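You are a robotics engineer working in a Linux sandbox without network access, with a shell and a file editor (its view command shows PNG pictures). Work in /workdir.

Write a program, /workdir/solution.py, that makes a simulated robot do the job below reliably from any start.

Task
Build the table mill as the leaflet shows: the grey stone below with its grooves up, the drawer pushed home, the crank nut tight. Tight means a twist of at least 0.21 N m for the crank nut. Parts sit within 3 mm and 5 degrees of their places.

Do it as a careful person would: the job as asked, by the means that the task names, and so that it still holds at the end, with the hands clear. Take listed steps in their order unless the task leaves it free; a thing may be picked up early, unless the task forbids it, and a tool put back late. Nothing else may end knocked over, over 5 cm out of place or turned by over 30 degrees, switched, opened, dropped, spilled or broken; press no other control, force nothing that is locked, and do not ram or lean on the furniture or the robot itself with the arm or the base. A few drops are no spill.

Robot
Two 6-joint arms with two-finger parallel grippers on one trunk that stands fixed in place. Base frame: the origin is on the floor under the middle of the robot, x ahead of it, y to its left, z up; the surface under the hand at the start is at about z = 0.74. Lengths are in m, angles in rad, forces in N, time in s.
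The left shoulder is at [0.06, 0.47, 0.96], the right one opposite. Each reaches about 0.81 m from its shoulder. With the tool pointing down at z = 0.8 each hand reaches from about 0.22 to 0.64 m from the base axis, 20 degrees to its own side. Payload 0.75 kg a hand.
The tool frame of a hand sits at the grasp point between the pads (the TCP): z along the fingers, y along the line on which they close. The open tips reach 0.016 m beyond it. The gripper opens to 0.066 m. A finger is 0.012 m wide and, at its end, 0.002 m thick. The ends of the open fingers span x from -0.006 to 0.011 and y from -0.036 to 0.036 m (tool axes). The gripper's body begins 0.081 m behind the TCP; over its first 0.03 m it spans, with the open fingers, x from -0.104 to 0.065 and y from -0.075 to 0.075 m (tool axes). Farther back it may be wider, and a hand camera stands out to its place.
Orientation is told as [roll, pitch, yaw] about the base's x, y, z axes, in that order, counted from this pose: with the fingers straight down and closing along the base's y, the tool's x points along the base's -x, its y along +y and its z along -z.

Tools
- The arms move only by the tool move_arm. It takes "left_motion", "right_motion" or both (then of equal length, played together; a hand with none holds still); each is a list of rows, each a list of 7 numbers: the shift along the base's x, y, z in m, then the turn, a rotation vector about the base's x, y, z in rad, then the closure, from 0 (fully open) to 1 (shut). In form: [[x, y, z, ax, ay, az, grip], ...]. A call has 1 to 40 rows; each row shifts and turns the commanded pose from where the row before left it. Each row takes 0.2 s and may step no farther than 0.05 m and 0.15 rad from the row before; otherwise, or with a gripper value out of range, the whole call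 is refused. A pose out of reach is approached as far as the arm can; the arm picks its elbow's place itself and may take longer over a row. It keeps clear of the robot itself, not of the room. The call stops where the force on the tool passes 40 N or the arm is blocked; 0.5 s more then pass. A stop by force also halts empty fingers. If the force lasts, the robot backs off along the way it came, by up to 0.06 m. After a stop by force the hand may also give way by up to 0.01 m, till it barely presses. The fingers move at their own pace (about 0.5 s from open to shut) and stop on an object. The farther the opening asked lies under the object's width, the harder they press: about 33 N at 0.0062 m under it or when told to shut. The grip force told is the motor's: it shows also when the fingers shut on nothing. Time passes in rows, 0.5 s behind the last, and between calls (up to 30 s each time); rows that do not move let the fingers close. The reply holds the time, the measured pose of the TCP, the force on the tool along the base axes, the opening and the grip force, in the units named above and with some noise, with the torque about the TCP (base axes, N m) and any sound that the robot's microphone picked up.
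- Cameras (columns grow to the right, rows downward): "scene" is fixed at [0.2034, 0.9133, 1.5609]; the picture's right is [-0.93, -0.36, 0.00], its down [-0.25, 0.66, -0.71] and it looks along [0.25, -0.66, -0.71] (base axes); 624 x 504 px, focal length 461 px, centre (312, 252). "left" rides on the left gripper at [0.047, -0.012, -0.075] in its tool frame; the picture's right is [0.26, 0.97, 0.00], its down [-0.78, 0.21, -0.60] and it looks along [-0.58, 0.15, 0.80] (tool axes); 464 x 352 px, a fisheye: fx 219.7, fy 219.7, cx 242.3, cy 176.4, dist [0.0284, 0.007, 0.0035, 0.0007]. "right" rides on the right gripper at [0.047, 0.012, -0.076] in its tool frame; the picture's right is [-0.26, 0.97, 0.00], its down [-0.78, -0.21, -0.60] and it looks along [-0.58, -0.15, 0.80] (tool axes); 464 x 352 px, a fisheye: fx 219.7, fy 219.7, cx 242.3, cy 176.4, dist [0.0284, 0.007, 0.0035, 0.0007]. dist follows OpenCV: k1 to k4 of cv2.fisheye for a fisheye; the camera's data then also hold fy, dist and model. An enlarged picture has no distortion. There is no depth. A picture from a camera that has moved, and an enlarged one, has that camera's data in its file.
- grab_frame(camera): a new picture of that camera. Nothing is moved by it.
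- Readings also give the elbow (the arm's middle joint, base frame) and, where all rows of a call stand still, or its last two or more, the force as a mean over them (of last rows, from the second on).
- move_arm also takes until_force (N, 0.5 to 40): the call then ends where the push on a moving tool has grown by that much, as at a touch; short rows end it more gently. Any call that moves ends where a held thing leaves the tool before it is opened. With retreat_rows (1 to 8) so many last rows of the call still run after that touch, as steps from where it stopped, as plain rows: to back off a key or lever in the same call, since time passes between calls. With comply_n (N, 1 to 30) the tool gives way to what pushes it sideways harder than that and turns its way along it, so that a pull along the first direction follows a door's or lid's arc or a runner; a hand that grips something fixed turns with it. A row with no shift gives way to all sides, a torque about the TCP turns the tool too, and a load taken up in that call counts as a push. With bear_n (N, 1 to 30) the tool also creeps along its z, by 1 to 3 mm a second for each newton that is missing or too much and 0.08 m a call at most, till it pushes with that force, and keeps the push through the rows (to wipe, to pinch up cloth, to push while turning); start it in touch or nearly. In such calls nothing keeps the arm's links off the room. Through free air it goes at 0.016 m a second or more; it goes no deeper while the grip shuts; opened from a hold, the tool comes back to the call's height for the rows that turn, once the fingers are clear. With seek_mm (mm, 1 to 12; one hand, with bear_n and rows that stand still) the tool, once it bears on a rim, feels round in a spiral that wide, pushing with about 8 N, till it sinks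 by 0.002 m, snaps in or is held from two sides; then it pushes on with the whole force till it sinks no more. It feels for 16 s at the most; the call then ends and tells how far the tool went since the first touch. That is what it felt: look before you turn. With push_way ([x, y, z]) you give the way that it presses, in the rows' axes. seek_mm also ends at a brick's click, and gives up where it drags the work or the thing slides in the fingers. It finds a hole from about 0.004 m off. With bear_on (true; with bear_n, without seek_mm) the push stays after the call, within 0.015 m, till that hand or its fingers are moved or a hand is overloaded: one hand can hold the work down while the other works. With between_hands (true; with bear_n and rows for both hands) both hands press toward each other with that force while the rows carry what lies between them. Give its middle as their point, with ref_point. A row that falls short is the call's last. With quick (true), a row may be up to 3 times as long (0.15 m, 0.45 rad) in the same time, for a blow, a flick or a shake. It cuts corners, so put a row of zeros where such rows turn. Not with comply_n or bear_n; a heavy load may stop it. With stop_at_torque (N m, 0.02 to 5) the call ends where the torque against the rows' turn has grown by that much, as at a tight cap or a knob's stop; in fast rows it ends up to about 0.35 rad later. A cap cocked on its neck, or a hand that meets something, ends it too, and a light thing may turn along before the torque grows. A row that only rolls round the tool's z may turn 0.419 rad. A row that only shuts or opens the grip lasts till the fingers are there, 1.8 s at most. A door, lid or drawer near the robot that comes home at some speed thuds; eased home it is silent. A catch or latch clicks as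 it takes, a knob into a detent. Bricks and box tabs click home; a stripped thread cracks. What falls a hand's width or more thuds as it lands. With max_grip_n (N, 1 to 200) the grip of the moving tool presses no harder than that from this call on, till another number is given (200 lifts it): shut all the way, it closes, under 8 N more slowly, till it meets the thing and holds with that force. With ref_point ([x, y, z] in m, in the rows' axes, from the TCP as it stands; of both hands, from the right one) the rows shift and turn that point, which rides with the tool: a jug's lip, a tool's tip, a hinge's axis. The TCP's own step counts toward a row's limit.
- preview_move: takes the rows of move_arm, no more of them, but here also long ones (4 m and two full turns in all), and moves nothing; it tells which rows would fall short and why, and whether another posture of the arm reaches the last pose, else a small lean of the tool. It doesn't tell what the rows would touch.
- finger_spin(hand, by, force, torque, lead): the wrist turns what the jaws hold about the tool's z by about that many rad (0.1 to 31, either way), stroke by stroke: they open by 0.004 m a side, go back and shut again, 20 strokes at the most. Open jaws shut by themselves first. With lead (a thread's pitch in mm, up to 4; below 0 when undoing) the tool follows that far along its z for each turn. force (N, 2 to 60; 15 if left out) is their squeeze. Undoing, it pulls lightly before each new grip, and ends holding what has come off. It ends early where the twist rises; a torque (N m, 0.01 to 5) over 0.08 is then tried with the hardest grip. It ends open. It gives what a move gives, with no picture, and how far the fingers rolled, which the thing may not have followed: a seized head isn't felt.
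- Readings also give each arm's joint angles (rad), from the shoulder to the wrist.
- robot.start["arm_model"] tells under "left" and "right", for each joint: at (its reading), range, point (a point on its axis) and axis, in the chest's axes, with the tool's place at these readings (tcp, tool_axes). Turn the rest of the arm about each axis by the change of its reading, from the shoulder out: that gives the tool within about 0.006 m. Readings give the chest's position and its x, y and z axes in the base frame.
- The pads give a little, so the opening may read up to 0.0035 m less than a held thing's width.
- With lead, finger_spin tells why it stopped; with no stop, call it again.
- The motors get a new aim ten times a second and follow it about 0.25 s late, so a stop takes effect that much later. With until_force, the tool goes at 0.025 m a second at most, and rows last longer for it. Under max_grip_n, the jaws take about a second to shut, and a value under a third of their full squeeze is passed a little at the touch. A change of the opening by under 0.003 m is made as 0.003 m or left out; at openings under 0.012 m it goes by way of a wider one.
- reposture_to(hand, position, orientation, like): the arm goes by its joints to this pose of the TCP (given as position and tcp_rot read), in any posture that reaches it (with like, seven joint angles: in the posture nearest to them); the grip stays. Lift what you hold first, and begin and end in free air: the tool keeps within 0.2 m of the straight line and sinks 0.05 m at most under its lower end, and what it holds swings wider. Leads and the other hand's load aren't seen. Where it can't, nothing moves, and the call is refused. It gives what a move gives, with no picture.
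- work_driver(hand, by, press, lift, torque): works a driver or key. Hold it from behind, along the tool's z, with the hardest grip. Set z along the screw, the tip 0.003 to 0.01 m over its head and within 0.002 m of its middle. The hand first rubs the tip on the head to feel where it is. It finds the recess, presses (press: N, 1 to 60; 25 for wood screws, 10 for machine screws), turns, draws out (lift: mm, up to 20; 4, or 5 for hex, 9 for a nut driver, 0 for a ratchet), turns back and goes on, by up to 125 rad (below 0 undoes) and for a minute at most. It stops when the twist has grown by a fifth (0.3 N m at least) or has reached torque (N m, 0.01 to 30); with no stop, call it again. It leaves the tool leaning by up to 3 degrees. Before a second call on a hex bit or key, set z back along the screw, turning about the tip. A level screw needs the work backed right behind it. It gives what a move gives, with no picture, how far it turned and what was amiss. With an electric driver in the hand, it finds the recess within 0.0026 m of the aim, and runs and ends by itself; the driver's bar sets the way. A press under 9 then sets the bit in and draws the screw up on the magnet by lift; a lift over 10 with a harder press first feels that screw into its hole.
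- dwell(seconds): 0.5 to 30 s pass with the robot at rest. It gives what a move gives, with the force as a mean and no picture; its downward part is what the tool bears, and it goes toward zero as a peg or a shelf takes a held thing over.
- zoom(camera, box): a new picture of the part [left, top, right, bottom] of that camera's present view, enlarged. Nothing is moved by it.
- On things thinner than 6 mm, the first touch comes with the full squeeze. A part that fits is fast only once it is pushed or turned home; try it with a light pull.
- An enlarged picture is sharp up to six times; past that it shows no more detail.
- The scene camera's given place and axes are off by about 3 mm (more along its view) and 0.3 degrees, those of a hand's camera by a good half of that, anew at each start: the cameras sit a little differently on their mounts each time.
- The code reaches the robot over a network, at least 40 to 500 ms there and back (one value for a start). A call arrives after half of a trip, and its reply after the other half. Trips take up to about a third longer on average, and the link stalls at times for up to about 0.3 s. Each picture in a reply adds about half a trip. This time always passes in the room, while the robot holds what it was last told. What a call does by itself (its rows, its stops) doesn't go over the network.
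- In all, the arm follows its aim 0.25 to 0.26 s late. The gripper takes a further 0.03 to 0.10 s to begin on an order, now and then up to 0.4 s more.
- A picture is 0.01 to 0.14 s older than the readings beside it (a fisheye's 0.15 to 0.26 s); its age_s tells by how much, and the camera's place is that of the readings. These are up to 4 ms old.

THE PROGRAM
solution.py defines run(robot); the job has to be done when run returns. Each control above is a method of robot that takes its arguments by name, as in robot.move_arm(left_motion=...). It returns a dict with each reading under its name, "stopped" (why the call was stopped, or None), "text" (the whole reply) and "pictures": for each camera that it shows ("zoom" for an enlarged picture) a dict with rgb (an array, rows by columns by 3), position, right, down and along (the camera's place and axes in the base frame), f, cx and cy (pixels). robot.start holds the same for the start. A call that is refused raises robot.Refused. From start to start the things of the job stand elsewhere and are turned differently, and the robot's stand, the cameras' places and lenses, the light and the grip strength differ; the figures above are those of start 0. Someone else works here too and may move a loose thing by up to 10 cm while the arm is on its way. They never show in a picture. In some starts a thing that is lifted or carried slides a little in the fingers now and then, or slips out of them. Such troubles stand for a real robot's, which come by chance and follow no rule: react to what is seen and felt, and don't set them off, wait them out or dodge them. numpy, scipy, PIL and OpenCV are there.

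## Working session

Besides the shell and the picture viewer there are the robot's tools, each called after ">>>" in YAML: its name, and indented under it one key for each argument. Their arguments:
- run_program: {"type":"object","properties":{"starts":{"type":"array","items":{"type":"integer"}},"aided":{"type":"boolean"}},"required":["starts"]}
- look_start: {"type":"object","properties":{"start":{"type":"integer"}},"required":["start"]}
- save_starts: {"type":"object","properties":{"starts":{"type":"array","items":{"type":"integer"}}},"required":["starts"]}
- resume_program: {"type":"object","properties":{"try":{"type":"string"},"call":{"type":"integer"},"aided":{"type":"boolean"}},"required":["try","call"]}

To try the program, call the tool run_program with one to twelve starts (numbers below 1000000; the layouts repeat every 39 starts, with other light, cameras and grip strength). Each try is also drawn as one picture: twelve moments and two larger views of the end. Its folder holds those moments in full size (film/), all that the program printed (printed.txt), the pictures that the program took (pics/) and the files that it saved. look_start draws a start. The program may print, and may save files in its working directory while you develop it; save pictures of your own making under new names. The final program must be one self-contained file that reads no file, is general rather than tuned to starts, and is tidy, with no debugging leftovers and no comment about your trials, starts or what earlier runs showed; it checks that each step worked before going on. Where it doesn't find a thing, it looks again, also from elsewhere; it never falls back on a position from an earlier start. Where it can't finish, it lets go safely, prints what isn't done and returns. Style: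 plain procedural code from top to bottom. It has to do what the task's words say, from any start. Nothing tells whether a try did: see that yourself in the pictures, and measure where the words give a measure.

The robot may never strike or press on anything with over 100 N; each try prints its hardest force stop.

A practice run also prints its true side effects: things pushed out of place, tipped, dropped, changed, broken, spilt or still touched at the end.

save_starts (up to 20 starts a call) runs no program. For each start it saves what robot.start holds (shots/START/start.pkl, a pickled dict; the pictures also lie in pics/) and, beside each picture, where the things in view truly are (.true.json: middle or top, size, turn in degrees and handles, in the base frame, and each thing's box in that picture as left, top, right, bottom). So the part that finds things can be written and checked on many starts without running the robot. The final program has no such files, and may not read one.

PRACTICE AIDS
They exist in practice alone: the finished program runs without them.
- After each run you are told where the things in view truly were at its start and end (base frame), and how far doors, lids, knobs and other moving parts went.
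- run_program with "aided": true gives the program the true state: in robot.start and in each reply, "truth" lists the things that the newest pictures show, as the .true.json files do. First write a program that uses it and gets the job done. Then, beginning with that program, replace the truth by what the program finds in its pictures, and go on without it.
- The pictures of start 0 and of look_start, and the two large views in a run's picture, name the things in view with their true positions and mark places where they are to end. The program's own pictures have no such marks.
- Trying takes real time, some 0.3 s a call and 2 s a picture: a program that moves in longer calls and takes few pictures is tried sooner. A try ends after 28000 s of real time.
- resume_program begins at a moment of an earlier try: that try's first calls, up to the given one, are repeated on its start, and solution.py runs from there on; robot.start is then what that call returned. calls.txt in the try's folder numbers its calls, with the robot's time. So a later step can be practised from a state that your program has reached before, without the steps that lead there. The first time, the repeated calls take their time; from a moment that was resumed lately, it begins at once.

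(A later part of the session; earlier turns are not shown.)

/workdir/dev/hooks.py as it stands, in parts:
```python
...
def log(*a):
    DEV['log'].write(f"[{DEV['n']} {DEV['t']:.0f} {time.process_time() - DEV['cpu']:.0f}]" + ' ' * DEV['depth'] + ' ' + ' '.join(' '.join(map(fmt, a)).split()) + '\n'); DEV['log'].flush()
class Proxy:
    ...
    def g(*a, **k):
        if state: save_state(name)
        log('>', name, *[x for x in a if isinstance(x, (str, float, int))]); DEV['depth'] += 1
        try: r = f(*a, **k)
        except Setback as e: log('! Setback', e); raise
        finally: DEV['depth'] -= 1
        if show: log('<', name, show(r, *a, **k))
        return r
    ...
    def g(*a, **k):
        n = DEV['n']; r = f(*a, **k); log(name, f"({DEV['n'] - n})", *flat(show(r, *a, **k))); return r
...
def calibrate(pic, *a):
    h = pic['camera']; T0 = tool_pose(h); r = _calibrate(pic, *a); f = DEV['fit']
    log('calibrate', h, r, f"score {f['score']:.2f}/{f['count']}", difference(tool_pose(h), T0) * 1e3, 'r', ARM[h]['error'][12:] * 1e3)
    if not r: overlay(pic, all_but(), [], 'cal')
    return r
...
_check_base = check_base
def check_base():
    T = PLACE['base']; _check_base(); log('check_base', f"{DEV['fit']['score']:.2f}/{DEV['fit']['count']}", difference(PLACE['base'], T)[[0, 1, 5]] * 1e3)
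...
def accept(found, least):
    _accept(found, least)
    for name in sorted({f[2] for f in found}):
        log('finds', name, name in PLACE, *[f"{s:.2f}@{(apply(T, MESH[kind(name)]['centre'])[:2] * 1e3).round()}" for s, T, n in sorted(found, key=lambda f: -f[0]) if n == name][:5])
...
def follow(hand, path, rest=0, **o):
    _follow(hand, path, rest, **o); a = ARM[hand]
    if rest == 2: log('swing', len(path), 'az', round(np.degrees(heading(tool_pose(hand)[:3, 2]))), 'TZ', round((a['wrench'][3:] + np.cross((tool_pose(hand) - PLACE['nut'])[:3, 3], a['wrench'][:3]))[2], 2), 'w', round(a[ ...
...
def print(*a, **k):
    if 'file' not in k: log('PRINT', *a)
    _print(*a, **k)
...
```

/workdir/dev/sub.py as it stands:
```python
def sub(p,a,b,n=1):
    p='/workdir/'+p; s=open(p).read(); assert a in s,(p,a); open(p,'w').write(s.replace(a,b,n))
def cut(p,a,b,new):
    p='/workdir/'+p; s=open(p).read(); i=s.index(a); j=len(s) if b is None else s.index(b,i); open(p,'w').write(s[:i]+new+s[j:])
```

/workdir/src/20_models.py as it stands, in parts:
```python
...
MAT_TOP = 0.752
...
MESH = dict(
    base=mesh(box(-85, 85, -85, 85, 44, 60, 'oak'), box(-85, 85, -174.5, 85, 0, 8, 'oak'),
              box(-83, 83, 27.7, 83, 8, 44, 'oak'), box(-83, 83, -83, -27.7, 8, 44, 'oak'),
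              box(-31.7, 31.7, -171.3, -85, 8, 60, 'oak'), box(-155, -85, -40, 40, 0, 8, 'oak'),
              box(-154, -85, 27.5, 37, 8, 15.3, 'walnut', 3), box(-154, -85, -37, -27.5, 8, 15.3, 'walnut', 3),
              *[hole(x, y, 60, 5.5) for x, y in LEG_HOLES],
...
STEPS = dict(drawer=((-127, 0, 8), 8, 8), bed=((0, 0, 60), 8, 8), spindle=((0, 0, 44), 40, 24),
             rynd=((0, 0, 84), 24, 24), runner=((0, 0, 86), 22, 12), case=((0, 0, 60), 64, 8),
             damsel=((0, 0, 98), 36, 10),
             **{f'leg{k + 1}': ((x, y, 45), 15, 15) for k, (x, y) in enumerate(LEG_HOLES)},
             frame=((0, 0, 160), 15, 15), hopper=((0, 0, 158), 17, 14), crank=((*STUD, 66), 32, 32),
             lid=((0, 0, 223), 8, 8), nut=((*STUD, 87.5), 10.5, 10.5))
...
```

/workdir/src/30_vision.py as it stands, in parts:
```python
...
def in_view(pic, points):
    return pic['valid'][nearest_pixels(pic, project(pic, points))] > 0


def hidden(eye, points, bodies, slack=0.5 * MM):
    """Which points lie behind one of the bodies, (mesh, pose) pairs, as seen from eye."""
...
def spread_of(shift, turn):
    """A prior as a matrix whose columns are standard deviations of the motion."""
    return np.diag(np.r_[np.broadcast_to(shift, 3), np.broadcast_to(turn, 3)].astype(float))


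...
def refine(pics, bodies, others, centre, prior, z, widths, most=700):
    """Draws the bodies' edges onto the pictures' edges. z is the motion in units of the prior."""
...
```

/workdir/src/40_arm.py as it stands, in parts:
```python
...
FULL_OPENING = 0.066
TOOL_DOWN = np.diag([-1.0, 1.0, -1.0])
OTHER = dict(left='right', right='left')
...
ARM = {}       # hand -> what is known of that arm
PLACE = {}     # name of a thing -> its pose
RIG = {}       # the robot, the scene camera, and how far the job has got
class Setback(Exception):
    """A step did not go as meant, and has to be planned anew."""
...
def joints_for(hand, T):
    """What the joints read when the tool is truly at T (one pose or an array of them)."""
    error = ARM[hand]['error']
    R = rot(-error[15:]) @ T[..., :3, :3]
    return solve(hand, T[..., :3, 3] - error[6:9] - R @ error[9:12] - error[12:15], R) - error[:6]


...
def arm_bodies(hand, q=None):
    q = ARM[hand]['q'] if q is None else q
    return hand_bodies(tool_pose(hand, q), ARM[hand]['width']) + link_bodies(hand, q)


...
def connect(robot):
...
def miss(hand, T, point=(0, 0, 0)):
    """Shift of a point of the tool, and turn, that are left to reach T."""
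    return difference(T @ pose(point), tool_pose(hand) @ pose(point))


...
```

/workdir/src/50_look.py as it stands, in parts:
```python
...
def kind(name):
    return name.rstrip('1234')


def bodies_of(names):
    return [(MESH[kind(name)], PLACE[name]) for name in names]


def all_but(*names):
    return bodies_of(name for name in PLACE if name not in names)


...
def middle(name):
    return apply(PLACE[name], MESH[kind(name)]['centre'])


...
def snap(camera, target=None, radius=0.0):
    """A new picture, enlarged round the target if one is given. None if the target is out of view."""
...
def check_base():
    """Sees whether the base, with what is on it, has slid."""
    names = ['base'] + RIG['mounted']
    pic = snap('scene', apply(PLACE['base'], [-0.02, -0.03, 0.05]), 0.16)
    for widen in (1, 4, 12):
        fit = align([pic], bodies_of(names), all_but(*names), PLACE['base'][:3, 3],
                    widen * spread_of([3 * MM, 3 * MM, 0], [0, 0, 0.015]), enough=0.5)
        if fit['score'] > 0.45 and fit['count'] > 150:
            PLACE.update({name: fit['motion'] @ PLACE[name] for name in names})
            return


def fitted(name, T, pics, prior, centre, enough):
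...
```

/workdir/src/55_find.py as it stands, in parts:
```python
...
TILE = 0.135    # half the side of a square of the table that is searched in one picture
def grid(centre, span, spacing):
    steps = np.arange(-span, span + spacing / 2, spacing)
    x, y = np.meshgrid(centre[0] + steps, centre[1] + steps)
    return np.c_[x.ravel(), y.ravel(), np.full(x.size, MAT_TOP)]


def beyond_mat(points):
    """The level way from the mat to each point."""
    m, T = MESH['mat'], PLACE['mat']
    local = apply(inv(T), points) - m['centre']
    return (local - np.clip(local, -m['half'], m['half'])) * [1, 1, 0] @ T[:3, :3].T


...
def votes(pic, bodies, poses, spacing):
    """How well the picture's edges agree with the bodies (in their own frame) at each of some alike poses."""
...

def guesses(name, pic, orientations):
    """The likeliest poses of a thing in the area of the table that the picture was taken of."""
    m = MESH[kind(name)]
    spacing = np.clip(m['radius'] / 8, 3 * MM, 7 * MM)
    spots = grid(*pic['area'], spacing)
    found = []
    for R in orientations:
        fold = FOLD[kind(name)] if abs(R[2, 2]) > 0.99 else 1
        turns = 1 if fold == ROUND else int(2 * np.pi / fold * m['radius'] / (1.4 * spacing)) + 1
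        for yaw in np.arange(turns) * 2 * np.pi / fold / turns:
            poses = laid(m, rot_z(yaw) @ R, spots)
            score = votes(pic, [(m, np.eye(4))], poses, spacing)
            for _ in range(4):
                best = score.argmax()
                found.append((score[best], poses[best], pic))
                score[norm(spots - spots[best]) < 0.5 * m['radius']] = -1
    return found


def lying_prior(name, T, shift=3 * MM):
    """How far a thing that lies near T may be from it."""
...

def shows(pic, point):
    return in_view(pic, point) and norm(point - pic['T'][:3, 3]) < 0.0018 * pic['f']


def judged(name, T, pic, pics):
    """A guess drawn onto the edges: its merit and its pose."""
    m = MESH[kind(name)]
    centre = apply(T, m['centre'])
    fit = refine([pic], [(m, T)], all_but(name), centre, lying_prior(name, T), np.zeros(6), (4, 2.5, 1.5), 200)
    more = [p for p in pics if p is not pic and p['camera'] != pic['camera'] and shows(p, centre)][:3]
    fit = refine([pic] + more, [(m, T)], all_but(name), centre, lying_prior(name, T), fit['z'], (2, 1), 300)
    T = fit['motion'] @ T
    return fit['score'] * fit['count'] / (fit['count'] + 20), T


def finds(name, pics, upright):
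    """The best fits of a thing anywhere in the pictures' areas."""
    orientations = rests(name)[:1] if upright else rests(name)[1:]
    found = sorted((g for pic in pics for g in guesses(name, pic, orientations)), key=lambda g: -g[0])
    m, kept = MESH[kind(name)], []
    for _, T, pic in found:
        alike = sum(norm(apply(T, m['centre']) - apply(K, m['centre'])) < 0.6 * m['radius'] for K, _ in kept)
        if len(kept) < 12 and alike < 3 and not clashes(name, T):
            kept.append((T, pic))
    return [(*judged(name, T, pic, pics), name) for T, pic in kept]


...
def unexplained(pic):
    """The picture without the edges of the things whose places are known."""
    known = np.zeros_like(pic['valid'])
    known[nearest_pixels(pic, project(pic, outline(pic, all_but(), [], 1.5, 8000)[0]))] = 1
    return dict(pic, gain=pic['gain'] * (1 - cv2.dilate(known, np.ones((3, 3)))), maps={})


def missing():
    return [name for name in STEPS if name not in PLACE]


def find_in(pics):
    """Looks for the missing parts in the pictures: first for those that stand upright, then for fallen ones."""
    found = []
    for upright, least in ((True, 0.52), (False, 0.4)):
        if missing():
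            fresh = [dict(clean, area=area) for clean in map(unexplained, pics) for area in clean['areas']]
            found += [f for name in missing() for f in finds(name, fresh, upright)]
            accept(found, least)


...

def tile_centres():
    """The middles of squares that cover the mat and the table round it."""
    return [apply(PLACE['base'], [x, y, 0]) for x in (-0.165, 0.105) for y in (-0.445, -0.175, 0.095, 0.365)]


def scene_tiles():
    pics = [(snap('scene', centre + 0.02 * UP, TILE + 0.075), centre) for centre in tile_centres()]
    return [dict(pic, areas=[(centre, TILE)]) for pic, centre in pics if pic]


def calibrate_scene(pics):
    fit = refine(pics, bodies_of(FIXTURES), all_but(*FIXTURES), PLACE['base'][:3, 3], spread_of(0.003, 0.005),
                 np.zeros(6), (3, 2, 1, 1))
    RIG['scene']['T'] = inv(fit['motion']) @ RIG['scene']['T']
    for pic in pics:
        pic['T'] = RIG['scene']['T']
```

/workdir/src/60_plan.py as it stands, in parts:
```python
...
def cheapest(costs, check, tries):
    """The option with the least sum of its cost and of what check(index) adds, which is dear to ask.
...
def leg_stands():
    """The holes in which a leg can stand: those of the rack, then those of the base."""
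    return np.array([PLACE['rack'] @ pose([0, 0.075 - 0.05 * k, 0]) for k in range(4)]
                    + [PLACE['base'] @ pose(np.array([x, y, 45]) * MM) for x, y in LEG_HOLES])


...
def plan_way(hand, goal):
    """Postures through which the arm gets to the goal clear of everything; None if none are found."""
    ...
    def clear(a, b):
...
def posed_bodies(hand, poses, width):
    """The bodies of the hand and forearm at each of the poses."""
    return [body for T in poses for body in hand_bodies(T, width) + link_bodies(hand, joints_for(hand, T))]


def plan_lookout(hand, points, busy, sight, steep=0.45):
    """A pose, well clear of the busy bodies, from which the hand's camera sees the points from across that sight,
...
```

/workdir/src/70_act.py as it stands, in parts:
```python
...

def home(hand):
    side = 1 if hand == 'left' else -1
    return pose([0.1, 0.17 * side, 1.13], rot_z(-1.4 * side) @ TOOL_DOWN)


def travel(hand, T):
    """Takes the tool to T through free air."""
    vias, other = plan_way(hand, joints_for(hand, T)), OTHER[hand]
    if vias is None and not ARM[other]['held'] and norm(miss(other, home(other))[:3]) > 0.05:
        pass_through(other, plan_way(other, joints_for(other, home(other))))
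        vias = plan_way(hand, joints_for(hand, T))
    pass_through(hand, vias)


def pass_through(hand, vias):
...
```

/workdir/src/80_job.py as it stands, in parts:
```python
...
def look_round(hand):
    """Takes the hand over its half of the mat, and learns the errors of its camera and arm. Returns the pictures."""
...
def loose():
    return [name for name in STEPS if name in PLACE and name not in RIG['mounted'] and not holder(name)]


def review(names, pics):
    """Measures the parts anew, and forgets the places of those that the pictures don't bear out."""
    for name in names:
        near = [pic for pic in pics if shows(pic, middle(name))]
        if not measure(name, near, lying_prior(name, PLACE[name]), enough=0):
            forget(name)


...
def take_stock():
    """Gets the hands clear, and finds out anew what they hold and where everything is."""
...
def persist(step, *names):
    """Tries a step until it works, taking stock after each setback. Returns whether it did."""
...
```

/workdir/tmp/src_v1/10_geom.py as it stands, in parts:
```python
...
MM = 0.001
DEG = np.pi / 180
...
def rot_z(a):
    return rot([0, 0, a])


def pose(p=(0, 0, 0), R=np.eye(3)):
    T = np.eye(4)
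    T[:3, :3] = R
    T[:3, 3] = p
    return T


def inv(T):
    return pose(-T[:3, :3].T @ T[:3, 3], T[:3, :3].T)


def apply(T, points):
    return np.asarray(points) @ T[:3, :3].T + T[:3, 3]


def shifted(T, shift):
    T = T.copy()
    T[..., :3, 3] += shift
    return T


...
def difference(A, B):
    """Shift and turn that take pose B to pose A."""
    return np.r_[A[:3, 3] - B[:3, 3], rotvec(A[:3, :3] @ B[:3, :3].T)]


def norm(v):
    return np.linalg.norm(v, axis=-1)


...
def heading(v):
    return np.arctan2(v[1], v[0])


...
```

```bash
cd /workdir && cat src/80_job.py dev/hooks.py build.sh dev/sub.py
```

```text
# ---------------------------------------------------------------- keeping track

LOOKS = [((0.34, 0.42, 0.96), 0, 0.1, 0), ((0.46, 0.44, 0.96), 0, 0.25, -1.3), ((0.50, 0.24, 0.97), -0.45, 0.45, 0),
         ((0.40, 0.12, 0.98), -1.3, 0.35, 0), ((0.33, 0.20, 0.98), -0.7, 0.0, 1.3)]


def look_round(hand):
    """Takes the hand over its half of the mat, and learns the errors of its camera and arm. Returns the pictures."""
    side, arm, pics = 1 if hand == 'left' else -1, ARM[hand], []
    for k, (p, az, tilt, roll) in enumerate(LOOKS):
        arm['grip'] = 0.0 if k % 2 == 0 else 0.5
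        R = rot_z(side * az) @ rot_y(-tilt) @ TOOL_DOWN @ rot_z(side * roll)
        travel(hand, pose(np.multiply(p, [1, side, 1]), R))
        pics.append((snap(hand), arm['width'], arm['q']))
    calibrate_mount(hand, [(pic, width) for pic, width, _ in pics])
    for pic, width, q in pics:
        arm['width'] = width
        take_reading(hand, chain(hand, q)[0])
        pic.update(T=lens_of(hand)['T'], robot=robot_in_view(hand))
        pic['sure'] = calibrate(pic)
    travel(hand, home(hand))
    return [pic for pic, _, _ in pics if pic['sure']]


def loose():
    return [name for name in STEPS if name in PLACE and name not in RIG['mounted'] and not holder(name)]


def review(names, pics):
    """Measures the parts anew, and forgets the places of those that the pictures don't bear out."""
    for name in names:
        near = [pic for pic in pics if shows(pic, middle(name))]
        if not measure(name, near, lying_prior(name, PLACE[name]), enough=0):
            forget(name)


def search(tiles):
    """Looks for the missing parts in the scene camera's pictures, then with a free hand from nearby."""
    find_in(tiles)
    last_seen = [RIG['lost'].get(name, middle('base')) for name in missing()]
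    for centre in sorted(tile_centres(), key=lambda c: min((norm(c - p) for p in last_seen), default=0)):
        free = [hand for hand in ARM if not ARM[hand]['held']]
        hand = min(free, key=lambda h: norm(ARM[h]['shoulder'] - centre))
        spots = grid(centre, 0.7 * TILE, 0.03)
        T = plan_lookout(hand, spots, arm_bodies(OTHER[hand]), np.zeros(3), 0.9) if missing() else None
        if T is not None:
            ARM[hand]['grip'] = 0.0
            travel(hand, T)
            pic = snap(hand)
            calibrate(pic)
            find_in([dict(pic, areas=[(c, TILE / 2) for c in grid(centre, TILE / 2, TILE)])])


def survey():
    """Finds the base and all parts, and gets to know the cameras and arms."""
    for hand in ARM:
        follow(hand, np.linspace(ARM[hand]['q'], joints_for(hand, home(hand)), 14)[1:])
    PLACE.clear()
    if not find_base():
        raise Setback('the base is not to be seen')
    tiles = scene_tiles()
    calibrate_scene(tiles)
    PLACE.update({f'leg{k + 1}': T for k, T in enumerate(leg_stands()[:4])}, spindle=PLACE['block'])
    find_in(tiles)
    review(loose(), tiles + look_round('left') + look_round('right'))
    search(tiles)


def take_stock():
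    """Gets the hands clear, and finds out anew what they hold and where everything is."""
    for hand, arm in ARM.items():
        if arm['held'] and arm['width'] < SHUT:
            forget(arm['held'])
            arm['held'] = None
        for _ in range(4):
            if gap(load_bodies(hand, arm['q']), fixed_bodies(arm['held']), 0.02, True) < 0.015:
                lift(hand, 0.025)
        if not arm['held']:
            travel(hand, home(hand))
    check_base()
    for hand, arm in ARM.items():
        if arm['held']:
            try:
                check_hold(hand, ['scene'])
            except Setback:
                put_away(hand)
                travel(hand, home(hand))
    tiles = scene_tiles()
    review([name for name in loose() if share_seen('scene', name) > 0.5], tiles)
    search(tiles)


def all_in_place():
    """Whether the loose parts that the scene camera sees still lie where they did."""
    pics = [snap('scene', apply(PLACE['base'], [-0.05, y, 0]), 0.27) for y in (-0.27, 0.27)]
    for name in loose():
        near = [pic for pic in pics if pic and shows(pic, middle(name))]
        if near and share_seen('scene', name) > 0.7:
            prior = lying_prior(name, PLACE[name])
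            if (fitted(name, PLACE[name], near, prior, middle(name), 0)[0] < 0.45
                    and not measure(name, views(name, None, ['scene']), prior)):
                return False
    return True


# ---------------------------------------------------------------- the job

def seat_of(name):
    return on_base(STEPS[name][0], -90 if name == 'crank' else 0)


def sits(name, seat, share=0.75):
    """Whether the part is at that seat, to this share of the 3 mm and 5 degrees that the task allows."""
    centre = MESH[kind(name)]['centre']
    off = difference(PLACE[name] @ pose(centre), seat @ pose(centre))
    fold = FOLD[kind(name)]
    yaw = 0 if fold == ROUND else wrap(heading((inv(seat) @ PLACE[name])[:3, 0]), 2 * np.pi / fold)
    return norm(off[:3] * [1, 1, 0.7]) < share * 3 * MM and np.hypot(yaw, lean(PLACE[name])) < share * 5 * DEG


def bearer_offset(name, seat):
    """How far aside of the seat the tips stand over which the part has to go."""
    if name not in BEARERS:
        return 0
    things, height = BEARERS[name]
    return (np.mean([apply(PLACE[thing], height * MM * UP) for thing in things], 0) - seat[:3, 3]) * [1, 1, 0]


def mount(name):
    """Gets the part onto its seat, by way of the other hand or of a stop on the mat if need be."""
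    clear, entry = np.array(STEPS[name][1:]) * MM
    if not all_in_place():
        take_stock()
    tries = 0
    for _ in range(12):
        if name not in PLACE:
            raise Setback(f'the {kind(name)} is not to be found')
        seat, hand = seat_of(name), holder(name)
        seats, rise = seat @ twins(name), clear + 0.02
        if hand is None:
            if sits(name, seat, 0.7 + 0.1 * tries + 0.1 * RIG['whim']) or name == 'nut' and on_stud():
                return
            taking = plan_fetching(name, seats, rise)[1]
            if taking is None:
                raise Setback(f'no hand can get at the {kind(name)}')
            take(name, taking, max(0.045, rise * (norm((PLACE[name] - seat)[:2, 3]) < 0.02)))
            continue
        cost, plan = plan_setting(hand, name, seats, rise)
        other, passing = plan_passing(hand, name, finishing(name, seats, rise)) if cost > 12 else (np.inf, None)
        if other < cost and 'taking' in passing:
            hand_over(hand, passing)
        elif other < cost:
            set_down(hand, passing, *[dict(leg=15, spindle=25).get(kind(name), 5) * MM] * 2)
        elif plan:
            set_down(hand, plan, clear, entry, bearer_offset(name, seat))
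            tries += not holder(name)
            check_base()
        else:
            put_away(hand)
            take_stock()
    raise Setback(f'the {kind(name)} does not come to sit right')


def on_stud():
    off = (PLACE['nut'] - on_base(NUT_HOME))[:3, 3]
    return norm(off[:2]) < 2.5 * MM and off[2] < 11 * MM and lean(PLACE['nut']) < 0.1


def on_runners():
    out = (inv(on_base(DRAWER_HOME)) @ PLACE['drawer'])[0, 3]
    return not holder('drawer') and -0.08 < out < 0.01 and sits('drawer', on_base(DRAWER_HOME) @ pose([out, 0, 0]), 1.2)


def fit_drawer():
    if 'drawer' not in PLACE or not on_runners():
        mount('drawer')
    for tries in range(3):
        push_drawer()
        if sits('drawer', on_base(DRAWER_HOME), 0.7 + 0.1 * tries):
            return
    raise Setback('the drawer does not go home')


def persist(step, *names):
    """Tries a step until it works, taking stock after each setback. Returns whether it did."""
    for attempt in range(9):
        RIG['whim'] = 0.5 * attempt
        try:
            if attempt and step is not survey:
                take_stock()
            step(*names)
            return True
        except (Setback, RIG['robot'].Refused) as setback:
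            print(f'Trying anew: {setback}.')
    return False


def build():
    """Builds the mill in the leaflet's order. Returns what is left undone."""
    if not persist(survey):
        return list(STEPS)
    for name in STEPS:
        if not (persist(fit_drawer) if name == 'drawer' else persist(mount, name)):
            return [other for other in STEPS if other not in RIG['mounted']]
        RIG['mounted'].append(name)
    return [] if persist(tighten) else ['tightening the nut']


def run(robot):
    connect(robot)
    undone = build()
    for hand, arm in ARM.items():
        with suppress(Setback, robot.Refused):
            if arm['held']:
                put_away(hand)
            travel(hand, home(hand))
    print('Not done: ' + ', '.join(undone) + '.' if undone else 'The mill is built and its nut is tight.')


# ---- development hooks
import os, sys, time, pickle, copy, traceback
os.makedirs('dbg', exist_ok=True)
np.set_printoptions(precision=1, suppress=True, linewidth=200)
cv2.setNumThreads(1)
DEV = dict(n=0, t=0.0, log=open('log.txt', 'w'), depth=0, k=0, cpu=time.process_time())
def fmt(x): return '[' + ' '.join(f'{v:.1f}'.replace('-0.0', '0').replace('.0', '') for v in x) + ']' if isinstance(x, np.ndarray) and x.ndim == 1 else str(x)
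def log(*a):
    DEV['log'].write(f"[{DEV['n']} {DEV['t']:.0f} {time.process_time() - DEV['cpu']:.0f}]" + ' ' * DEV['depth'] + ' ' + ' '.join(' '.join(map(fmt, a)).split()) + '\n'); DEV['log'].flush()
class Proxy:
    def __init__(s, r): s.r = r; s.start = r.start; s.Refused = r.Refused
    def __getattr__(s, name):
        f = getattr(s.r, name)
        def call(**k):
            r = f(**k); DEV['n'] += 1; DEV['t'] = r.get('t', DEV['t'])
            if name not in ('grab_frame', 'zoom'):
                extra = [l for l in r['text'].split('\n') if l and not l.startswith(('t:', 'left_', 'right_', 'chest')) and 'joints allow' not in l and 'stops so far' not in l]
                if extra or r['stopped']: log('REPLY', r['stopped'], extra)
            if DEV.get('until', 1e9) < DEV['t']: raise RuntimeError('time')
            return r
        return call
def traced(name, show=None, state=False):
    f = globals()[name]
    def g(*a, **k):
        if state: save_state(name)
        log('>', name, *[x for x in a if isinstance(x, (str, float, int))]); DEV['depth'] += 1
        try: r = f(*a, **k)
        except Setback as e: log('! Setback', e); raise
        finally: DEV['depth'] -= 1
        if show: log('<', name, show(r, *a, **k))
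        return r
    globals()[name] = g
def flat(t): return [y for x in t for y in flat(x)] if isinstance(t, tuple) else [t]
def quiet(name, show):
    f = globals()[name]
    def g(*a, **k):
        n = DEV['n']; r = f(*a, **k); log(name, f"({DEV['n'] - n})", *flat(show(r, *a, **k))); return r
    globals()[name] = g
def save_state(tag):
    rig = {k: v for k, v in RIG.items() if k not in ('robot', 'scene')}
    slim = lambda p: {k: v for k, v in p.items() if k in ('T', 'f', 'dist', 'c', 'valid', 'robot') and k != 'robot'}
    pickle.dump(dict(ARM={h: dict(a, lens=slim(a['lens'])) for h, a in ARM.items()}, PLACE=PLACE, RIG=dict(rig, scene=slim(RIG['scene']))), open(f"dbg/state_{DEV['n']}.pkl", 'wb'))
def overlay(pic, bodies, others, tag, crop=None):
    im = np.clip(255 * (pic['rgb'] / 255) ** 0.8, 0, 255).astype(np.uint8)
    im = cv2.resize(im, None, fx=2, fy=2, interpolation=cv2.INTER_CUBIC)
    for B, O, col in ((others, bodies, (0, 200, 255)), (bodies, others, (0, 255, 0))):
        if B:
            u = ((project(pic, outline(pic, B, O, gap=2, most=1500)[0]) + .5) * 2).astype(int)
            ok = (u[:, 0] >= 0) & (u[:, 1] >= 0) & (u[:, 0] < im.shape[1]) & (u[:, 1] < im.shape[0]); im[u[ok, 1], u[ok, 0]] = col
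    if pic.get('camera') != 'scene': im = im[::-1, ::-1]
    cv2.imwrite(f"dbg/{DEV['n']:04d}_{tag}_{pic.get('camera')}.jpg", im[..., ::-1], [1, 85])
_picture = picture
def picture(d): return dict(_picture(d), rgb=d['rgb'])
_align = align
def align(*a, **k):
    DEV['fit'] = _align(*a, **k); return DEV['fit']
_measure = measure
def measure(name, pics, prior, *a, **k):
    T0 = PLACE[name]; c = MESH[kind(name)]['centre']; r = _measure(name, pics, prior, *a, **k); T = PLACE[name]
    each = [refine([p], [(MESH[kind(name)], T)], all_but(name), apply(T0, c), prior * 1e-3, np.zeros(prior.shape[1]), (1,), 300) for p in pics]
    score = sum(e['support'] for e in each) / max(1, sum(e['count'] for e in each))
    log('measure', name, r, f"score {score:.2f}", ' '.join(f"{p['camera'][0]}:{e['score']:.2f}/{e['count']}" for p, e in list(zip(pics, each))[:4]), 'moved', difference(T @ pose(c), T0 @ pose(c)) * 1e3)
    if DRAW or not r or score < 0.52:
        for p in pics[:3]: overlay(p, [(MESH[kind(name)], T)], all_but(name), name)
    if name in STEPS and norm((T - seat_of(name))[:2, 3]) < 0.01: log('  OFF', name, difference(T, seat_of(name))[:5] * 1e3, 'yaw', round(np.degrees(wrap(heading((inv(seat_of(name)) @ T)[:3, 0]), 2 * np.pi / FOLD[kind(name)])), 1), holder(name) or 'free')
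    return r
_calibrate = calibrate
def calibrate(pic, *a):
    h = pic['camera']; T0 = tool_pose(h); r = _calibrate(pic, *a); f = DEV['fit']
    log('calibrate', h, r, f"score {f['score']:.2f}/{f['count']}", difference(tool_pose(h), T0) * 1e3, 'r', ARM[h]['error'][12:] * 1e3)
    if not r: overlay(pic, all_but(), [], 'cal')
    return r
_send = send
def send(hand, aims, rest=0, **o):
    r = _send(hand, aims, rest, **o); a = ARM[hand]
    print(hand, a['held'], *np.r_[a['q'], a['aim'], a['slack'], a['wrench'], a['width']].round(4), file=DEV.setdefault('j', open('joints.txt', 'a')), flush=True)
    return r
def tilt_of(T): return round(np.degrees(np.arccos(-T[2, 2])))
DRAW = False
quiet('settle', lambda r, h, T, within=0, point=(0, 0, 0), *a, **k: (h, miss(h, T, point) * 1e3))
quiet('slide', lambda r, h, T, stride=0, push=0, point=(0, 0, 0), *a, **k: (h, f'left {r * 1e3:.1f}', miss(h, T, point) * 1e3, ARM[h]['wrench'][:3]))
quiet('travel', lambda r, h, T: (h, miss(h, T, (0, 0, 0)) * 1e3))
quiet('relax', lambda r, h, *a: (h, ARM[h]['wrench'][:3]))
quiet('set_opening', lambda r, h, w, **k: (h, f"{w * 1e3:.1f} -> {ARM[h]['width'] * 1e3:.1f}"))
quiet('calibrate_mount', lambda r, h, s: (h, difference(ARM[h]['mount'], ARM[h]['told_mount']) * 1e3, DEV['fit']['score']))
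quiet('plan_fetching', lambda r, name, *a: (name, round(r[0], 1), r[1] and (r[1]['hand'], 'tilt', tilt_of(PLACE[name] @ r[1]['G']), 'camz', round((PLACE[name] @ r[1]['G'])[2, 0], 2), 'w', round(r[1]['width'] * 1e3, 1), 'at', r[1]['G'][:3, 3] * 1e3)))
_check_base = check_base
def check_base():
    T = PLACE['base']; _check_base(); log('check_base', f"{DEV['fit']['score']:.2f}/{DEV['fit']['count']}", difference(PLACE['base'], T)[[0, 1, 5]] * 1e3)
_accept = accept
def accept(found, least):
    _accept(found, least)
    for name in sorted({f[2] for f in found}):
        log('finds', name, name in PLACE, *[f"{s:.2f}@{(apply(T, MESH[kind(name)]['centre'])[:2] * 1e3).round()}" for s, T, n in sorted(found, key=lambda f: -f[0]) if n == name][:5])
for _n in ('survey', 'take', 'hand_over', 'set_down', 'push_drawer', 'tighten', 'take_stock', 'put_away'): traced(_n, state=_n != 'survey')
quiet('all_in_place', lambda r: r)
quiet('plan_strokes', lambda r: (r[0], 'tilt', tilt_of(r[1]), 'az', round(np.degrees(heading(r[1][:3, 2]))), 'camz', round(r[1][2, 0], 2)))
_follow = follow
def follow(hand, path, rest=0, **o):
    _follow(hand, path, rest, **o); a = ARM[hand]
    if rest == 2: log('swing', len(path), 'az', round(np.degrees(heading(tool_pose(hand)[:3, 2]))), 'TZ', round((a['wrench'][3:] + np.cross((tool_pose(hand) - PLACE['nut'])[:3, 3], a['wrench'][:3]))[2], 2), 'w', round(a['width'] * 1e3, 1), (tool_pose(hand) - PLACE['nut'])[:3, 3] * 1e3, a['wrench'][:3])
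traced('mount', state=True)
_print = print
def print(*a, **k):
    if 'file' not in k: log('PRINT', *a)
    _print(*a, **k)
QUIET = True
_run = run
def run(robot):
    try: (main if 'main' in globals() else _run)(Proxy(robot))
    except Exception: log(traceback.format_exc()); _print(traceback.format_exc()[-300:])
    import resource; save_state('end'); log('END', 'MB', resource.getrusage(0).ru_maxrss // 1024)
def restore(robot, path):
    s = pickle.load(open(path, 'rb')); ARM.update(s['ARM']); PLACE.update(s['PLACE']); RIG.update(mounted=[], lost={}, whim=0.0); RIG.update(s['RIG'], robot=robot); DEV['n'] = int(path.split('_')[-1][:-4])
#!/bin/bash
# ./build.sh [extra files]  -> dev build;  ./build.sh final -> final build
cd /workdir
if [ "$1" = final ]; then cat src/*.py > solution.py; else (echo "import os; os.environ['OMP_NUM_THREADS']=os.environ['OPENBLAS_NUM_THREADS']='1'"; cat src/*.py dev/hooks.py "$@") > solution.py; fi
python3 -c "import ast;ast.parse(open('/workdir/solution.py').read())"
def sub(p,a,b,n=1):
    p='/workdir/'+p; s=open(p).read(); assert a in s,(p,a); open(p,'w').write(s.replace(a,b,n))
def cut(p,a,b,new):
    p='/workdir/'+p; s=open(p).read(); i=s.index(a); j=len(s) if b is None else s.index(b,i); open(p,'w').write(s[:i]+new+s[j:])
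```

```bash
cd /workdir && ls runs/032_start12 && tail -5 runs/032_start12/printed.txt; ls runs | tail -20; grep -n "swing" runs/032_start12/log.txt | tail -75 | cut -c1-130 | awk 'NR%2==0' | head -60; python3 - <<'E'
import pickle,glob,numpy as np
for s in (0,14,15,16,39,100,113,126,139,165,178,204):
    d=pickle.load(open(f'shots/{s}/start.pkl','rb'))['pictures']['scene']
    print(s,np.round(d['position'],2),round(d['f']),d['rgb'].shape)
E
```

```text
calls.txt
dbg
film
film.png
joints.txt
log.txt
pics
printed.txt
solution.py
Trying anew: the left arm stopped in row 4 (left hand): the held thing left the tool.
Trying anew: the right arm stopped in row 4 (right hand): the force on the tool passed its limit at 40 N (the readings are from after the stop).
The mill is built and its nut is tight.
025_start0
026_start0
027_start0
028_start0
029_start0
030_start0
031_start0
032_start0
032_start12
032_start3
032_start8
033_start3
034_start0
034_start12
034_start3
034_start39
034_start5
034_start6
034_start78
034_start8
1350:[1453 2396 242]  swing 8 az 23 TZ 0.18 w 29.5 [-3.9 -1.7 24] [-7.7 -13.2 -2.5]
1354:[1457 2406 242]  swing 8 az 24 TZ 0.13 w 25.7 [-3.1 -1.3 27.7] [-7.2 -13.3 0]
1358:[1461 2415 242]  swing 8 az 24 TZ 0.18 w 29.7 [-4.8 -2 23.8] [-7.3 -14.1 -2.2]
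1362:[1465 2425 242]  swing 8 az 24 TZ 0.17 w 25.7 [-3 -1.3 27.9] [-5.8 -11.9 -0.2]
1370:[1471 2436 242]  swing 8 az 23 TZ 0.16 w 29.5 [-3.3 -1.4 24.7] [-8.5 -14.1 -1.9]
1374:[1475 2446 243]  swing 8 az 24 TZ 0.1 w 25.7 [-1.4 -0.7 27.5] [-3.1 -6.8 -0.1]
1378:[1479 2455 243]  swing 8 az 24 TZ 0.14 w 26.2 [-4.3 -2.1 24.8] [-10.2 -12.3 -2.1]
1382:[1483 2465 243]  swing 8 az 24 TZ 0.12 w 25.7 [-2.5 -1.2 27.9] [-8.3 -9.9 -0.1]
1390:[1489 2476 243]  swing 8 az 23 TZ 0.16 w 25.7 [-2.7 -1.3 25.7] [-8.5 -11.8 -1.9]
1399:[1495 2485 244]  swing 2 az 64 TZ 0.17 w 28.4 [-0.9 -3.3 27.6] [12.9 10.4 0.7]
1401:[1497 2489 244]  swing 2 az 55 TZ 0.16 w 28.4 [-1.4 -2.7 27.7] [10.8 8.7 1.7]
1403:[1499 2492 244]  swing 2 az 48 TZ 0.14 w 28.4 [-1.7 -2.4 27.8] [-0.5 -2.5 -0.8]
1405:[1501 2495 244]  swing 2 az 39 TZ 0.36 w 28.4 [-2.1 -2 27.9] [-5.8 -8.5 3.8]
1407:[1503 2499 244]  swing 2 az 32 TZ 0.35 w 28.8 [-2.7 -1.9 27.7] [-4.7 -7.7 4.6]
1409:[1505 2502 244]  swing 2 az 24 TZ 0.3 w 29.0 [-3.4 -1.6 26.8] [-4.8 -8.1 6.5]
1418:[1514 2517 246]  swing 2 az 69 TZ 0.28 w 25.3 [-1.2 -4.4 20.3] [16.6 13.4 -3.1]
1420:[1516 2520 246]  swing 2 az 60 TZ 0.4 w 25.3 [-2 -4.6 20.3] [24.6 20.9 -7.1]
1468:[1550 2574 248]  swing 8 az 22 TZ 0.19 w 29.7 [-4.6 -2.3 24.9] [-9.7 -12.8 -0.1]
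1480:[1556 2586 249]  swing 8 az 22 TZ 0.23 w 29.7 [-3.8 -1.5 27.7] [-9.7 -11.6 0.1]
1488:[1560 2596 249]  swing 8 az 23 TZ 0.43 w 29.3 [-9 -4.2 25.5] [-16.7 -18.6 4.8]
1496:[1564 2605 249]  swing 8 az 24 TZ 0.21 w 29.7 [-2.8 -1.2 25.2] [-10.9 -12.4 -0.1]
1504:[1568 2615 249]  swing 8 az 24 TZ 0.17 w 29.7 [-4.1 -1.8 25.4] [-10.5 -12 0.1]
1516:[1574 2626 249]  swing 8 az 24 TZ 0.23 w 29.7 [-4.4 -2.4 25] [-10.6 -13.2 0.1]
1524:[1578 2636 249]  swing 8 az 24 TZ 0.17 w 29.7 [-4.3 -2.2 26.8] [-9.6 -12.7 -0.2]
1532:[1582 2645 249]  swing 8 az 24 TZ 0.1 w 29.7 [-4.3 -2.4 24.8] [-3.8 -5.5 1]
1540:[1586 2654 249]  swing 8 az 23 TZ 0.16 w 29.7 [-5 -2.3 25.3] [-10.7 -13.4 0.3]
1552:[1592 2666 250]  swing 8 az 24 TZ 0.15 w 29.7 [-3.9 -2.3 27.1] [-11 -12.6 0.2]
1568:[1601 2679 251]  swing 2 az 64 TZ 0.07 w 27.5 [-1.1 -3.5 26.4] [12 9.7 1.7]
1572:[1603 2682 251]  swing 2 az 56 TZ 0.05 w 25.5 [-2.6 -4.3 26.1] [13.2 11 0.9]
1576:[1605 2686 251]  swing 2 az 48 TZ 0.45 w 26.0 [-3.6 -4.9 25.8] [5.8 2.6 1.3]
1580:[1607 2689 251]  swing 2 az 39 TZ 0.44 w 27.5 [-4.2 -4.1 25.5] [-8.4 -11 6.8]
1584:[1609 2692 251]  swing 2 az 32 TZ 0.31 w 28.6 [-3.7 -2.5 25.6] [-11.4 -14 6.1]
1588:[1611 2695 251]  swing 2 az 24 TZ 0.35 w 29.0 [-2.7 -1.5 25.7] [-5.9 -10 2.6]
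1604:[1620 2709 252]  swing 2 az 64 TZ 0.07 w 27.9 [-0.8 -3.1 26.9] [12.8 10.8 -0.2]
1608:[1622 2713 252]  swing 2 az 55 TZ -0.07 w 26.4 [-2.4 -4.3 26.9] [8.3 7.4 0.4]
1612:[1624 2716 252]  swing 2 az 47 TZ 0.38 w 25.3 [-2.4 -3.5 26.7] [5.2 3.4 5.9]
1616:[1626 2719 252]  swing 2 az 39 TZ 0.52 w 26.8 [-3.7 -3.4 26.5] [-10.1 -12.7 5.1]
0 [0.2  0.91 1.56] 461 (504, 624, 3)
14 [-0.33 -0.39  2.  ] 692 (504, 624, 3)
15 [-0.4   0.99  1.78] 665 (504, 624, 3)
16 [-0.43 -1.1   2.05] 692 (504, 624, 3)
39 [-0.1   0.68  1.65] 469 (504, 624, 3)
100 [-0.95  0.81  1.8 ] 692 (504, 624, 3)
113 [-0.09  0.62  1.66] 477 (504, 624, 3)
126 [ 0.06 -0.43  1.74] 548 (504, 624, 3)
139 [-1.29  0.87  2.21] 692 (504, 624, 3)
165 [ 0.15 -0.47  1.74] 525 (504, 624, 3)
178 [-0.58  0.7   1.65] 633 (504, 624, 3)
204 [-0.48 -1.    1.99] 692 (504, 624, 3)
```

```bash
cd /workdir && cp -r src /workdir/tmp/src_0728 && python3 - <<'E'
exec(open('dev/sub.py').read())
# ---- finding
sub('src/55_find.py', """    spots = grid(*pic['area'], spacing)
    found = []
    for R in orientations:
""", """    spots = grid(*pic['area'], spacing)
    spots = spots[(norm(beyond_mat(spots)) < 0.12) & (norm(spots[:, :1] - 0.46) < 0.27)]
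    found = []
    for R in orientations if len(spots) else []:
""")
cut('src/55_find.py', "def shows(", "def finds(", '''def shows(pic, point):
    eye = pic['T'][:3, 3]
    return in_view(pic, point) and norm(point - eye) < 0.0018 * pic['f'] and not hidden(eye, point[None], pic['robot'])[0]


def judged(name, T, pic, pics):
    """A guess drawn onto the edges of its picture and of some from elsewhere: its merit and its pose."""
    m, prior = MESH[kind(name)], lying_prior(name, T)
    centre = apply(T, m['centre'])
    fit = refine([pic], [(m, T)], all_but(name), centre, prior, np.zeros(6), (4, 2.5, 1.5), 200)
    used = [pic]
    for other in sorted(pics, key=lambda p: norm(p['T'][:3, 3] - centre) / p['f']):
        if len(used) < 4 and all(norm((other['T'] - p['T'])[:3, 3]) > 0.05 for p in used) and shows(other, centre):
            used.append(other)
    fit = refine(used, [(m, T)], all_but(name), centre, prior, fit['z'], (2.5, 1.5, 1), 300)
    return fit['score'] * fit['count'] / (fit['count'] + 20), fit['motion'] @ T


''')
sub('src/55_find.py', '''    found = sorted((g for pic in pics for g in guesses(name, pic, orientations)), key=lambda g: -g[0])
''', '''    found = [g for pic in pics for area in pic['areas'] for g in guesses(name, pic, area, orientations)]
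    found.sort(key=lambda g: -g[0])
''')
sub('src/55_find.py', '''def guesses(name, pic, orientations):
    """The likeliest poses of a thing in the area of the table that the picture was taken of."""''', '''def guesses(name, pic, area, orientations):
    """The likeliest poses of a thing in a square of the table, given by its middle and half its side."""''')
sub('src/55_find.py', "grid(*pic['area'], spacing)", "grid(*area, spacing)")
cut('src/55_find.py', "def find_in(", "def tile_centres(", '''def find_in(pics, upright=True):
    """Looks for the missing parts, upright or fallen, in the pictures. Returns the doubtful finds too."""
    fresh = [unexplained(pic) for pic in pics if missing()]
    found = [f for name in missing() for f in finds(name, fresh, upright)]
    accept(found, 0.52)
    return found


def locate(pic, bodies, centre, yaws):
    """The best level pose near centre for the bodies, of which the first is the base, and its score."""
    spots = grid(centre, 0.3, 8 * MM)
    fits = []
    for yaw in yaws:
        poses = shifted(np.tile(pose(R=rot_z(yaw)), (len(spots), 1, 1)), spots)
        score = votes(pic, bodies, poses, 10 * MM) + votes(pic, bodies[:1], poses, 10 * MM)
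        for T in poses[np.argsort(-score)[:2]]:
            fit = refine([pic], [(m, T @ X) for m, X in bodies], [], T[:3, 3],
                         spread_of([0.01, 0.01, 0.002], [0.004, 0.004, 0.02]), np.zeros(6), (4, 2, 1))
            fits.append((fit['score'], fit['motion'] @ T))
    return max(fits, key=lambda f: f[0])


def levelled(T):
    return pose([*T[:2, 3], MAT_TOP], rot_z(heading(T[:3, 0])))


def find_kit():
    """Finds the base with its mat and stands, and sets the scene camera right by them."""
    kit = dict(base=np.eye(4), mat=np.eye(4), rack=pose([-0.175, -0.395, 0]), block=pose([-0.175, 0.365, 0]))
    score, T = locate(snap('scene'), [(MESH[name], X) for name, X in kit.items()], [0.55, 0.05],
                      np.arange(-9, 10, 1.5) * DEG)
    if score < 0.25:
        raise Setback('the base is not to be seen')
    PLACE.update({name: levelled(T) @ X for name, X in kit.items()})
    RIG['scene']['T'] = levelled(T) @ inv(T) @ RIG['scene']['T']


def find_base():
    """Finds the base again, however far it has slid."""
    if not check_base():
        names = ['base'] + RIG['mounted']
        score, T = locate(snap('scene'), [(m, inv(PLACE['base']) @ X) for m, X in bodies_of(names)],
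                          PLACE['base'][:3, 3], np.arange(-60, 61, 3) * DEG)
        if score > 0.4:
            motion = levelled(T) @ inv(PLACE['base'])
            PLACE.update({name: motion @ PLACE[name] for name in names})
            check_base()


''')
sub('src/55_find.py', "return [apply(PLACE['base'], [x, y, 0]) for x in", "return [apply(PLACE['mat'], [x, y, 0]) for x in")
sub('src/55_find.py', "def calibrate_scene(", '''def with_areas(pic):
    """A hand's picture, with the squares of the table that it shows."""
    centres = np.concatenate([grid(centre, TILE / 2, TILE) for centre in tile_centres()])
    return dict(pic, areas=[(centre, TILE / 2) for centre in centres if shows(pic, centre)])


def calibrate_scene(''')
sub('src/50_look.py', '''"""Sees whether the base, with what is on it, has slid."""''', '''"""Sees how far the base, with what is on it, has slid. Returns whether it was made out."""''')
sub('src/50_look.py', '''            PLACE.update({name: fit['motion'] @ PLACE[name] for name in names})
            return
''', '''            PLACE.update({name: fit['motion'] @ PLACE[name] for name in names})
            return True
    return False
''')
# ---- home
cut('src/70_act.py', "def home(", "def travel(", '''def choose_home(hand):
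    """A folded posture in which the arm hides little of the table from the scene camera."""
    side = 1 if hand == 'left' else -1
    waists = np.array([-1.4, 1.1, 1.5, 1.9])
    homes = [pose(ARM[hand]['shoulder'], rot_z(side * waist)) @ pose([0.3, 0, 0.17], TOOL_DOWN) for waist in waists]
    spots = np.concatenate([grid([0.47, y], 0.21, 0.03) for y in (-0.2, 0.1, 0.4)])
    hides = [hidden(RIG['scene']['T'][:3, 3], spots, posed_bodies(hand, [T], FULL_OPENING)).mean() for T in homes]
    ARM[hand]['home'] = cheapest(20 * np.array(hides) + 0.1 * waists, lambda k: (0, homes[k]), 1)[1]


def go_home(hand):
    travel(hand, ARM[hand]['home'])


''')
sub('src/70_act.py', """    if vias is None and not ARM[other]['held'] and norm(miss(other, home(other))[:3]) > 0.05:
        pass_through(other, plan_way(other, joints_for(other, home(other))))
""", """    if vias is None and not ARM[other]['held'] and norm(miss(other, ARM[other]['home'])[:3]) > 0.05:
        pass_through(other, plan_way(other, joints_for(other, ARM[other]['home'])))
""")
sub('src/70_act.py', "travel(hand, home(hand))", "go_home(hand)")
sub('src/80_job.py', "travel(hand, home(hand))", "go_home(hand)", 99)
sub('src/80_job.py', "return [pic for pic, _, _ in pics if pic['sure']]", "return [with_areas(pic) for pic, _, _ in pics if pic['sure']]")
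cut('src/80_job.py', "def search(", "def take_stock(", '''def look_down(centre):
    """Pictures of that square of the table from the nearer free hand: one, or none if it can't get there."""
    hand = min(ARM, key=lambda h: norm(ARM[h]['shoulder'] - centre) + bool(ARM[h]['held']))
    T = plan_lookout(hand, grid(centre, 0.7 * TILE, 0.03), arm_bodies(OTHER[hand]), np.zeros(3), 0.9)
    vias = None if T is None or ARM[hand]['held'] else plan_way(hand, joints_for(hand, T))
    if vias is None:
        return []
    ARM[hand]['grip'] = 0.0
    pass_through(hand, vias)
    pic = snap(hand)
    calibrate(pic)
    return [with_areas(pic)]


def search(pics):
    """Looks for the missing parts in the pictures, then square by square, also from nearby and for fallen ones."""
    doubtful = find_in(pics)
    last_seen = [RIG['lost'].get(name, middle('base')) for name in missing()]
    for centre in sorted(tile_centres(), key=lambda c: min((norm(c - p) for p in last_seen), default=0)):
        if missing():
            pics = pics + look_down(centre)
            here = [dict(pic, areas=[area for area in pic['areas'] if norm(area[0] - centre) < TILE]) for pic in pics]
            doubtful += find_in(here) + find_in(here, upright=False)
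    accept(doubtful, 0.4)


def survey():
    """Finds the base and all parts, and gets to know the cameras and arms."""
    for hand, arm in ARM.items():
        choose_home(hand)
        follow(hand, np.linspace(arm['q'], joints_for(hand, arm['home']), 24)[1:])
    PLACE.clear()
    find_kit()
    tiles = scene_tiles()
    calibrate_scene(tiles)
    PLACE.update({f'leg{k + 1}': T for k, T in enumerate(leg_stands()[:4])}, spindle=PLACE['block'])
    find_in(tiles)
    pics = tiles + look_round('left') + look_round('right')
    review(loose(), pics)
    search(pics)


''')
sub('src/80_job.py', """            go_home(hand)
    check_base()
""", """            go_home(hand)
    find_base()
""")
sub('src/80_job.py', "snap('scene', apply(PLACE['base'], [-0.05, y, 0]), 0.27)", "snap('scene', apply(PLACE['mat'], [-0.05, y, 0]), 0.27)")
sub('dev/hooks.py', "T = PLACE['base']; _check_base(); log(", "T = PLACE['base']; r = _check_base(); log(")
sub('dev/hooks.py', "difference(PLACE['base'], T)[[0, 1, 5]] * 1e3)", "difference(PLACE['base'], T)[[0, 1, 5]] * 1e3); return r")
E
grep -n "home(" src/*.py dev/mock.py tmp/t2.py; cat > dev/e9.py <<'E'
def main(robot):
    connect(robot); persist(survey)
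    log('HOME', *[ARM[h]['home'][:2, 3] * 1e3 for h in ARM])
    log('MISSING', missing())
    pickle.dump(PLACE, open('place.pkl', 'wb'))
E
./build.sh dev/e9.py; ls shots/100; cat shots/100/pics/*scene*.true.json | head -c 900
```

```text
src/70_act.py:10:def choose_home(hand):
src/70_act.py:20:def go_home(hand):
src/70_act.py:47:        go_home(hand)
src/80_job.py:23:    go_home(hand)
src/80_job.py:68:        choose_home(hand)
src/80_job.py:91:            go_home(hand)
src/80_job.py:99:                go_home(hand)
src/80_job.py:228:            go_home(hand)
pics
start.pkl
{"time_s": 0.0, "things": [{"name": "flour drawer", "centre": [0.294, -0.072, 0.768], "size": [0.052, 0.078, 0.032], "yaw": 159.0, "tilt": 0, "foot_top_z": [0.752, 0.784], "box": [381, 288, 413, 310]}, {"name": "bed stone", "centre": [0.56, 0.335, 0.764], "size": [0.1, 0.1, 0.024], "yaw": -90.0, "tilt": 0, "foot_top_z": [0.752, 0.776], "box": [196, 275, 215, 302]}, {"name": "mill spindle", "centre": [0.35, 0.52, 0.784], "size": [0.01, 0.01, 0.064], "yaw": -90.0, "tilt": 0, "foot_top_z": [0.752, 0.816], "box": [167, 333, 173, 349]}, {"name": "iron rynd", "centre": [0.304, 0.114, 0.759], "size": [0.048, 0.048, 0.014], "yaw": -168.0, "tilt": 0, "foot_top_z": [0.752, 0.766], "box": [322, 313, 341, 326]}, {"name": "runner stone", "centre": [0.433, 0.314, 0.767], "size": [0.1, 0.1, 0.03], "yaw": -169.0, "tilt": 0, "foot_top_z": [0.752, 0.782], "box": [239, 294, 259, 324]}, {"name": "stone case
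```

```bash
cd /workdir && python3 - <<'E'
exec(open('dev/sub.py').read())
sub('src/80_job.py', """            doubtful += find_in(here) + find_in(here, upright=False)
""", """            here = [pic for pic in here if pic['areas']]
            doubtful += find_in(here) + find_in(here, upright=False)
""")
E
./build.sh dev/e9.py; cat > dev/surv.py <<'E'
import sys,pickle,glob,json,numpy as np,re
exec(open('/workdir/src/10_geom.py').read()+open('/workdir/src/20_models.py').read())
NAMES={'flour drawer':'drawer','bed stone':'bed','mill spindle':'spindle','iron rynd':'rynd','runner stone':'runner','stone case':'case'}
for d in sys.argv[1:]:
    s=int(d.split('start')[-1].strip('/'))
    try: P=pickle.load(open(d+'/place.pkl','rb'))
    except Exception: print(d,'no place'); continue
    true={}
    for f in glob.glob(f'/workdir/shots/{s%39}/pics/*.true.json')+glob.glob(f'/workdir/shots/{s}/pics/*.true.json'):
        for t in json.load(open(f))['things']: true[t['name']]=np.array(t['centre'])
    C=np.array(list(true.values())); N=list(true)
    out=[]
    for n in STEPS:
        if n not in P: out.append(n+' MISSING'); continue
        c=apply(P[n],MESH[n.rstrip('1234')]['centre']); k=norm(C-c).argmin()
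        if norm(C[k]-c)>0.004 or not any(w in N[k] for w in (n.rstrip('1234'),'frame')): out.append(f'{n}->{N[k]} {norm(C[k]-c)*1e3:.0f}')
    L=open(d+'/log.txt').read().split('\n')
    print(d,[l for l in L if 'HOME' in l or 'PRINT' in l],out)
E
(sleep 200; ps -eo rss,cmd | grep -v grep | sort -n | tail -14 | cut -c1-80; free -m) > tmp/mem.txt 2>&1 &
```

```text
(no output)
```

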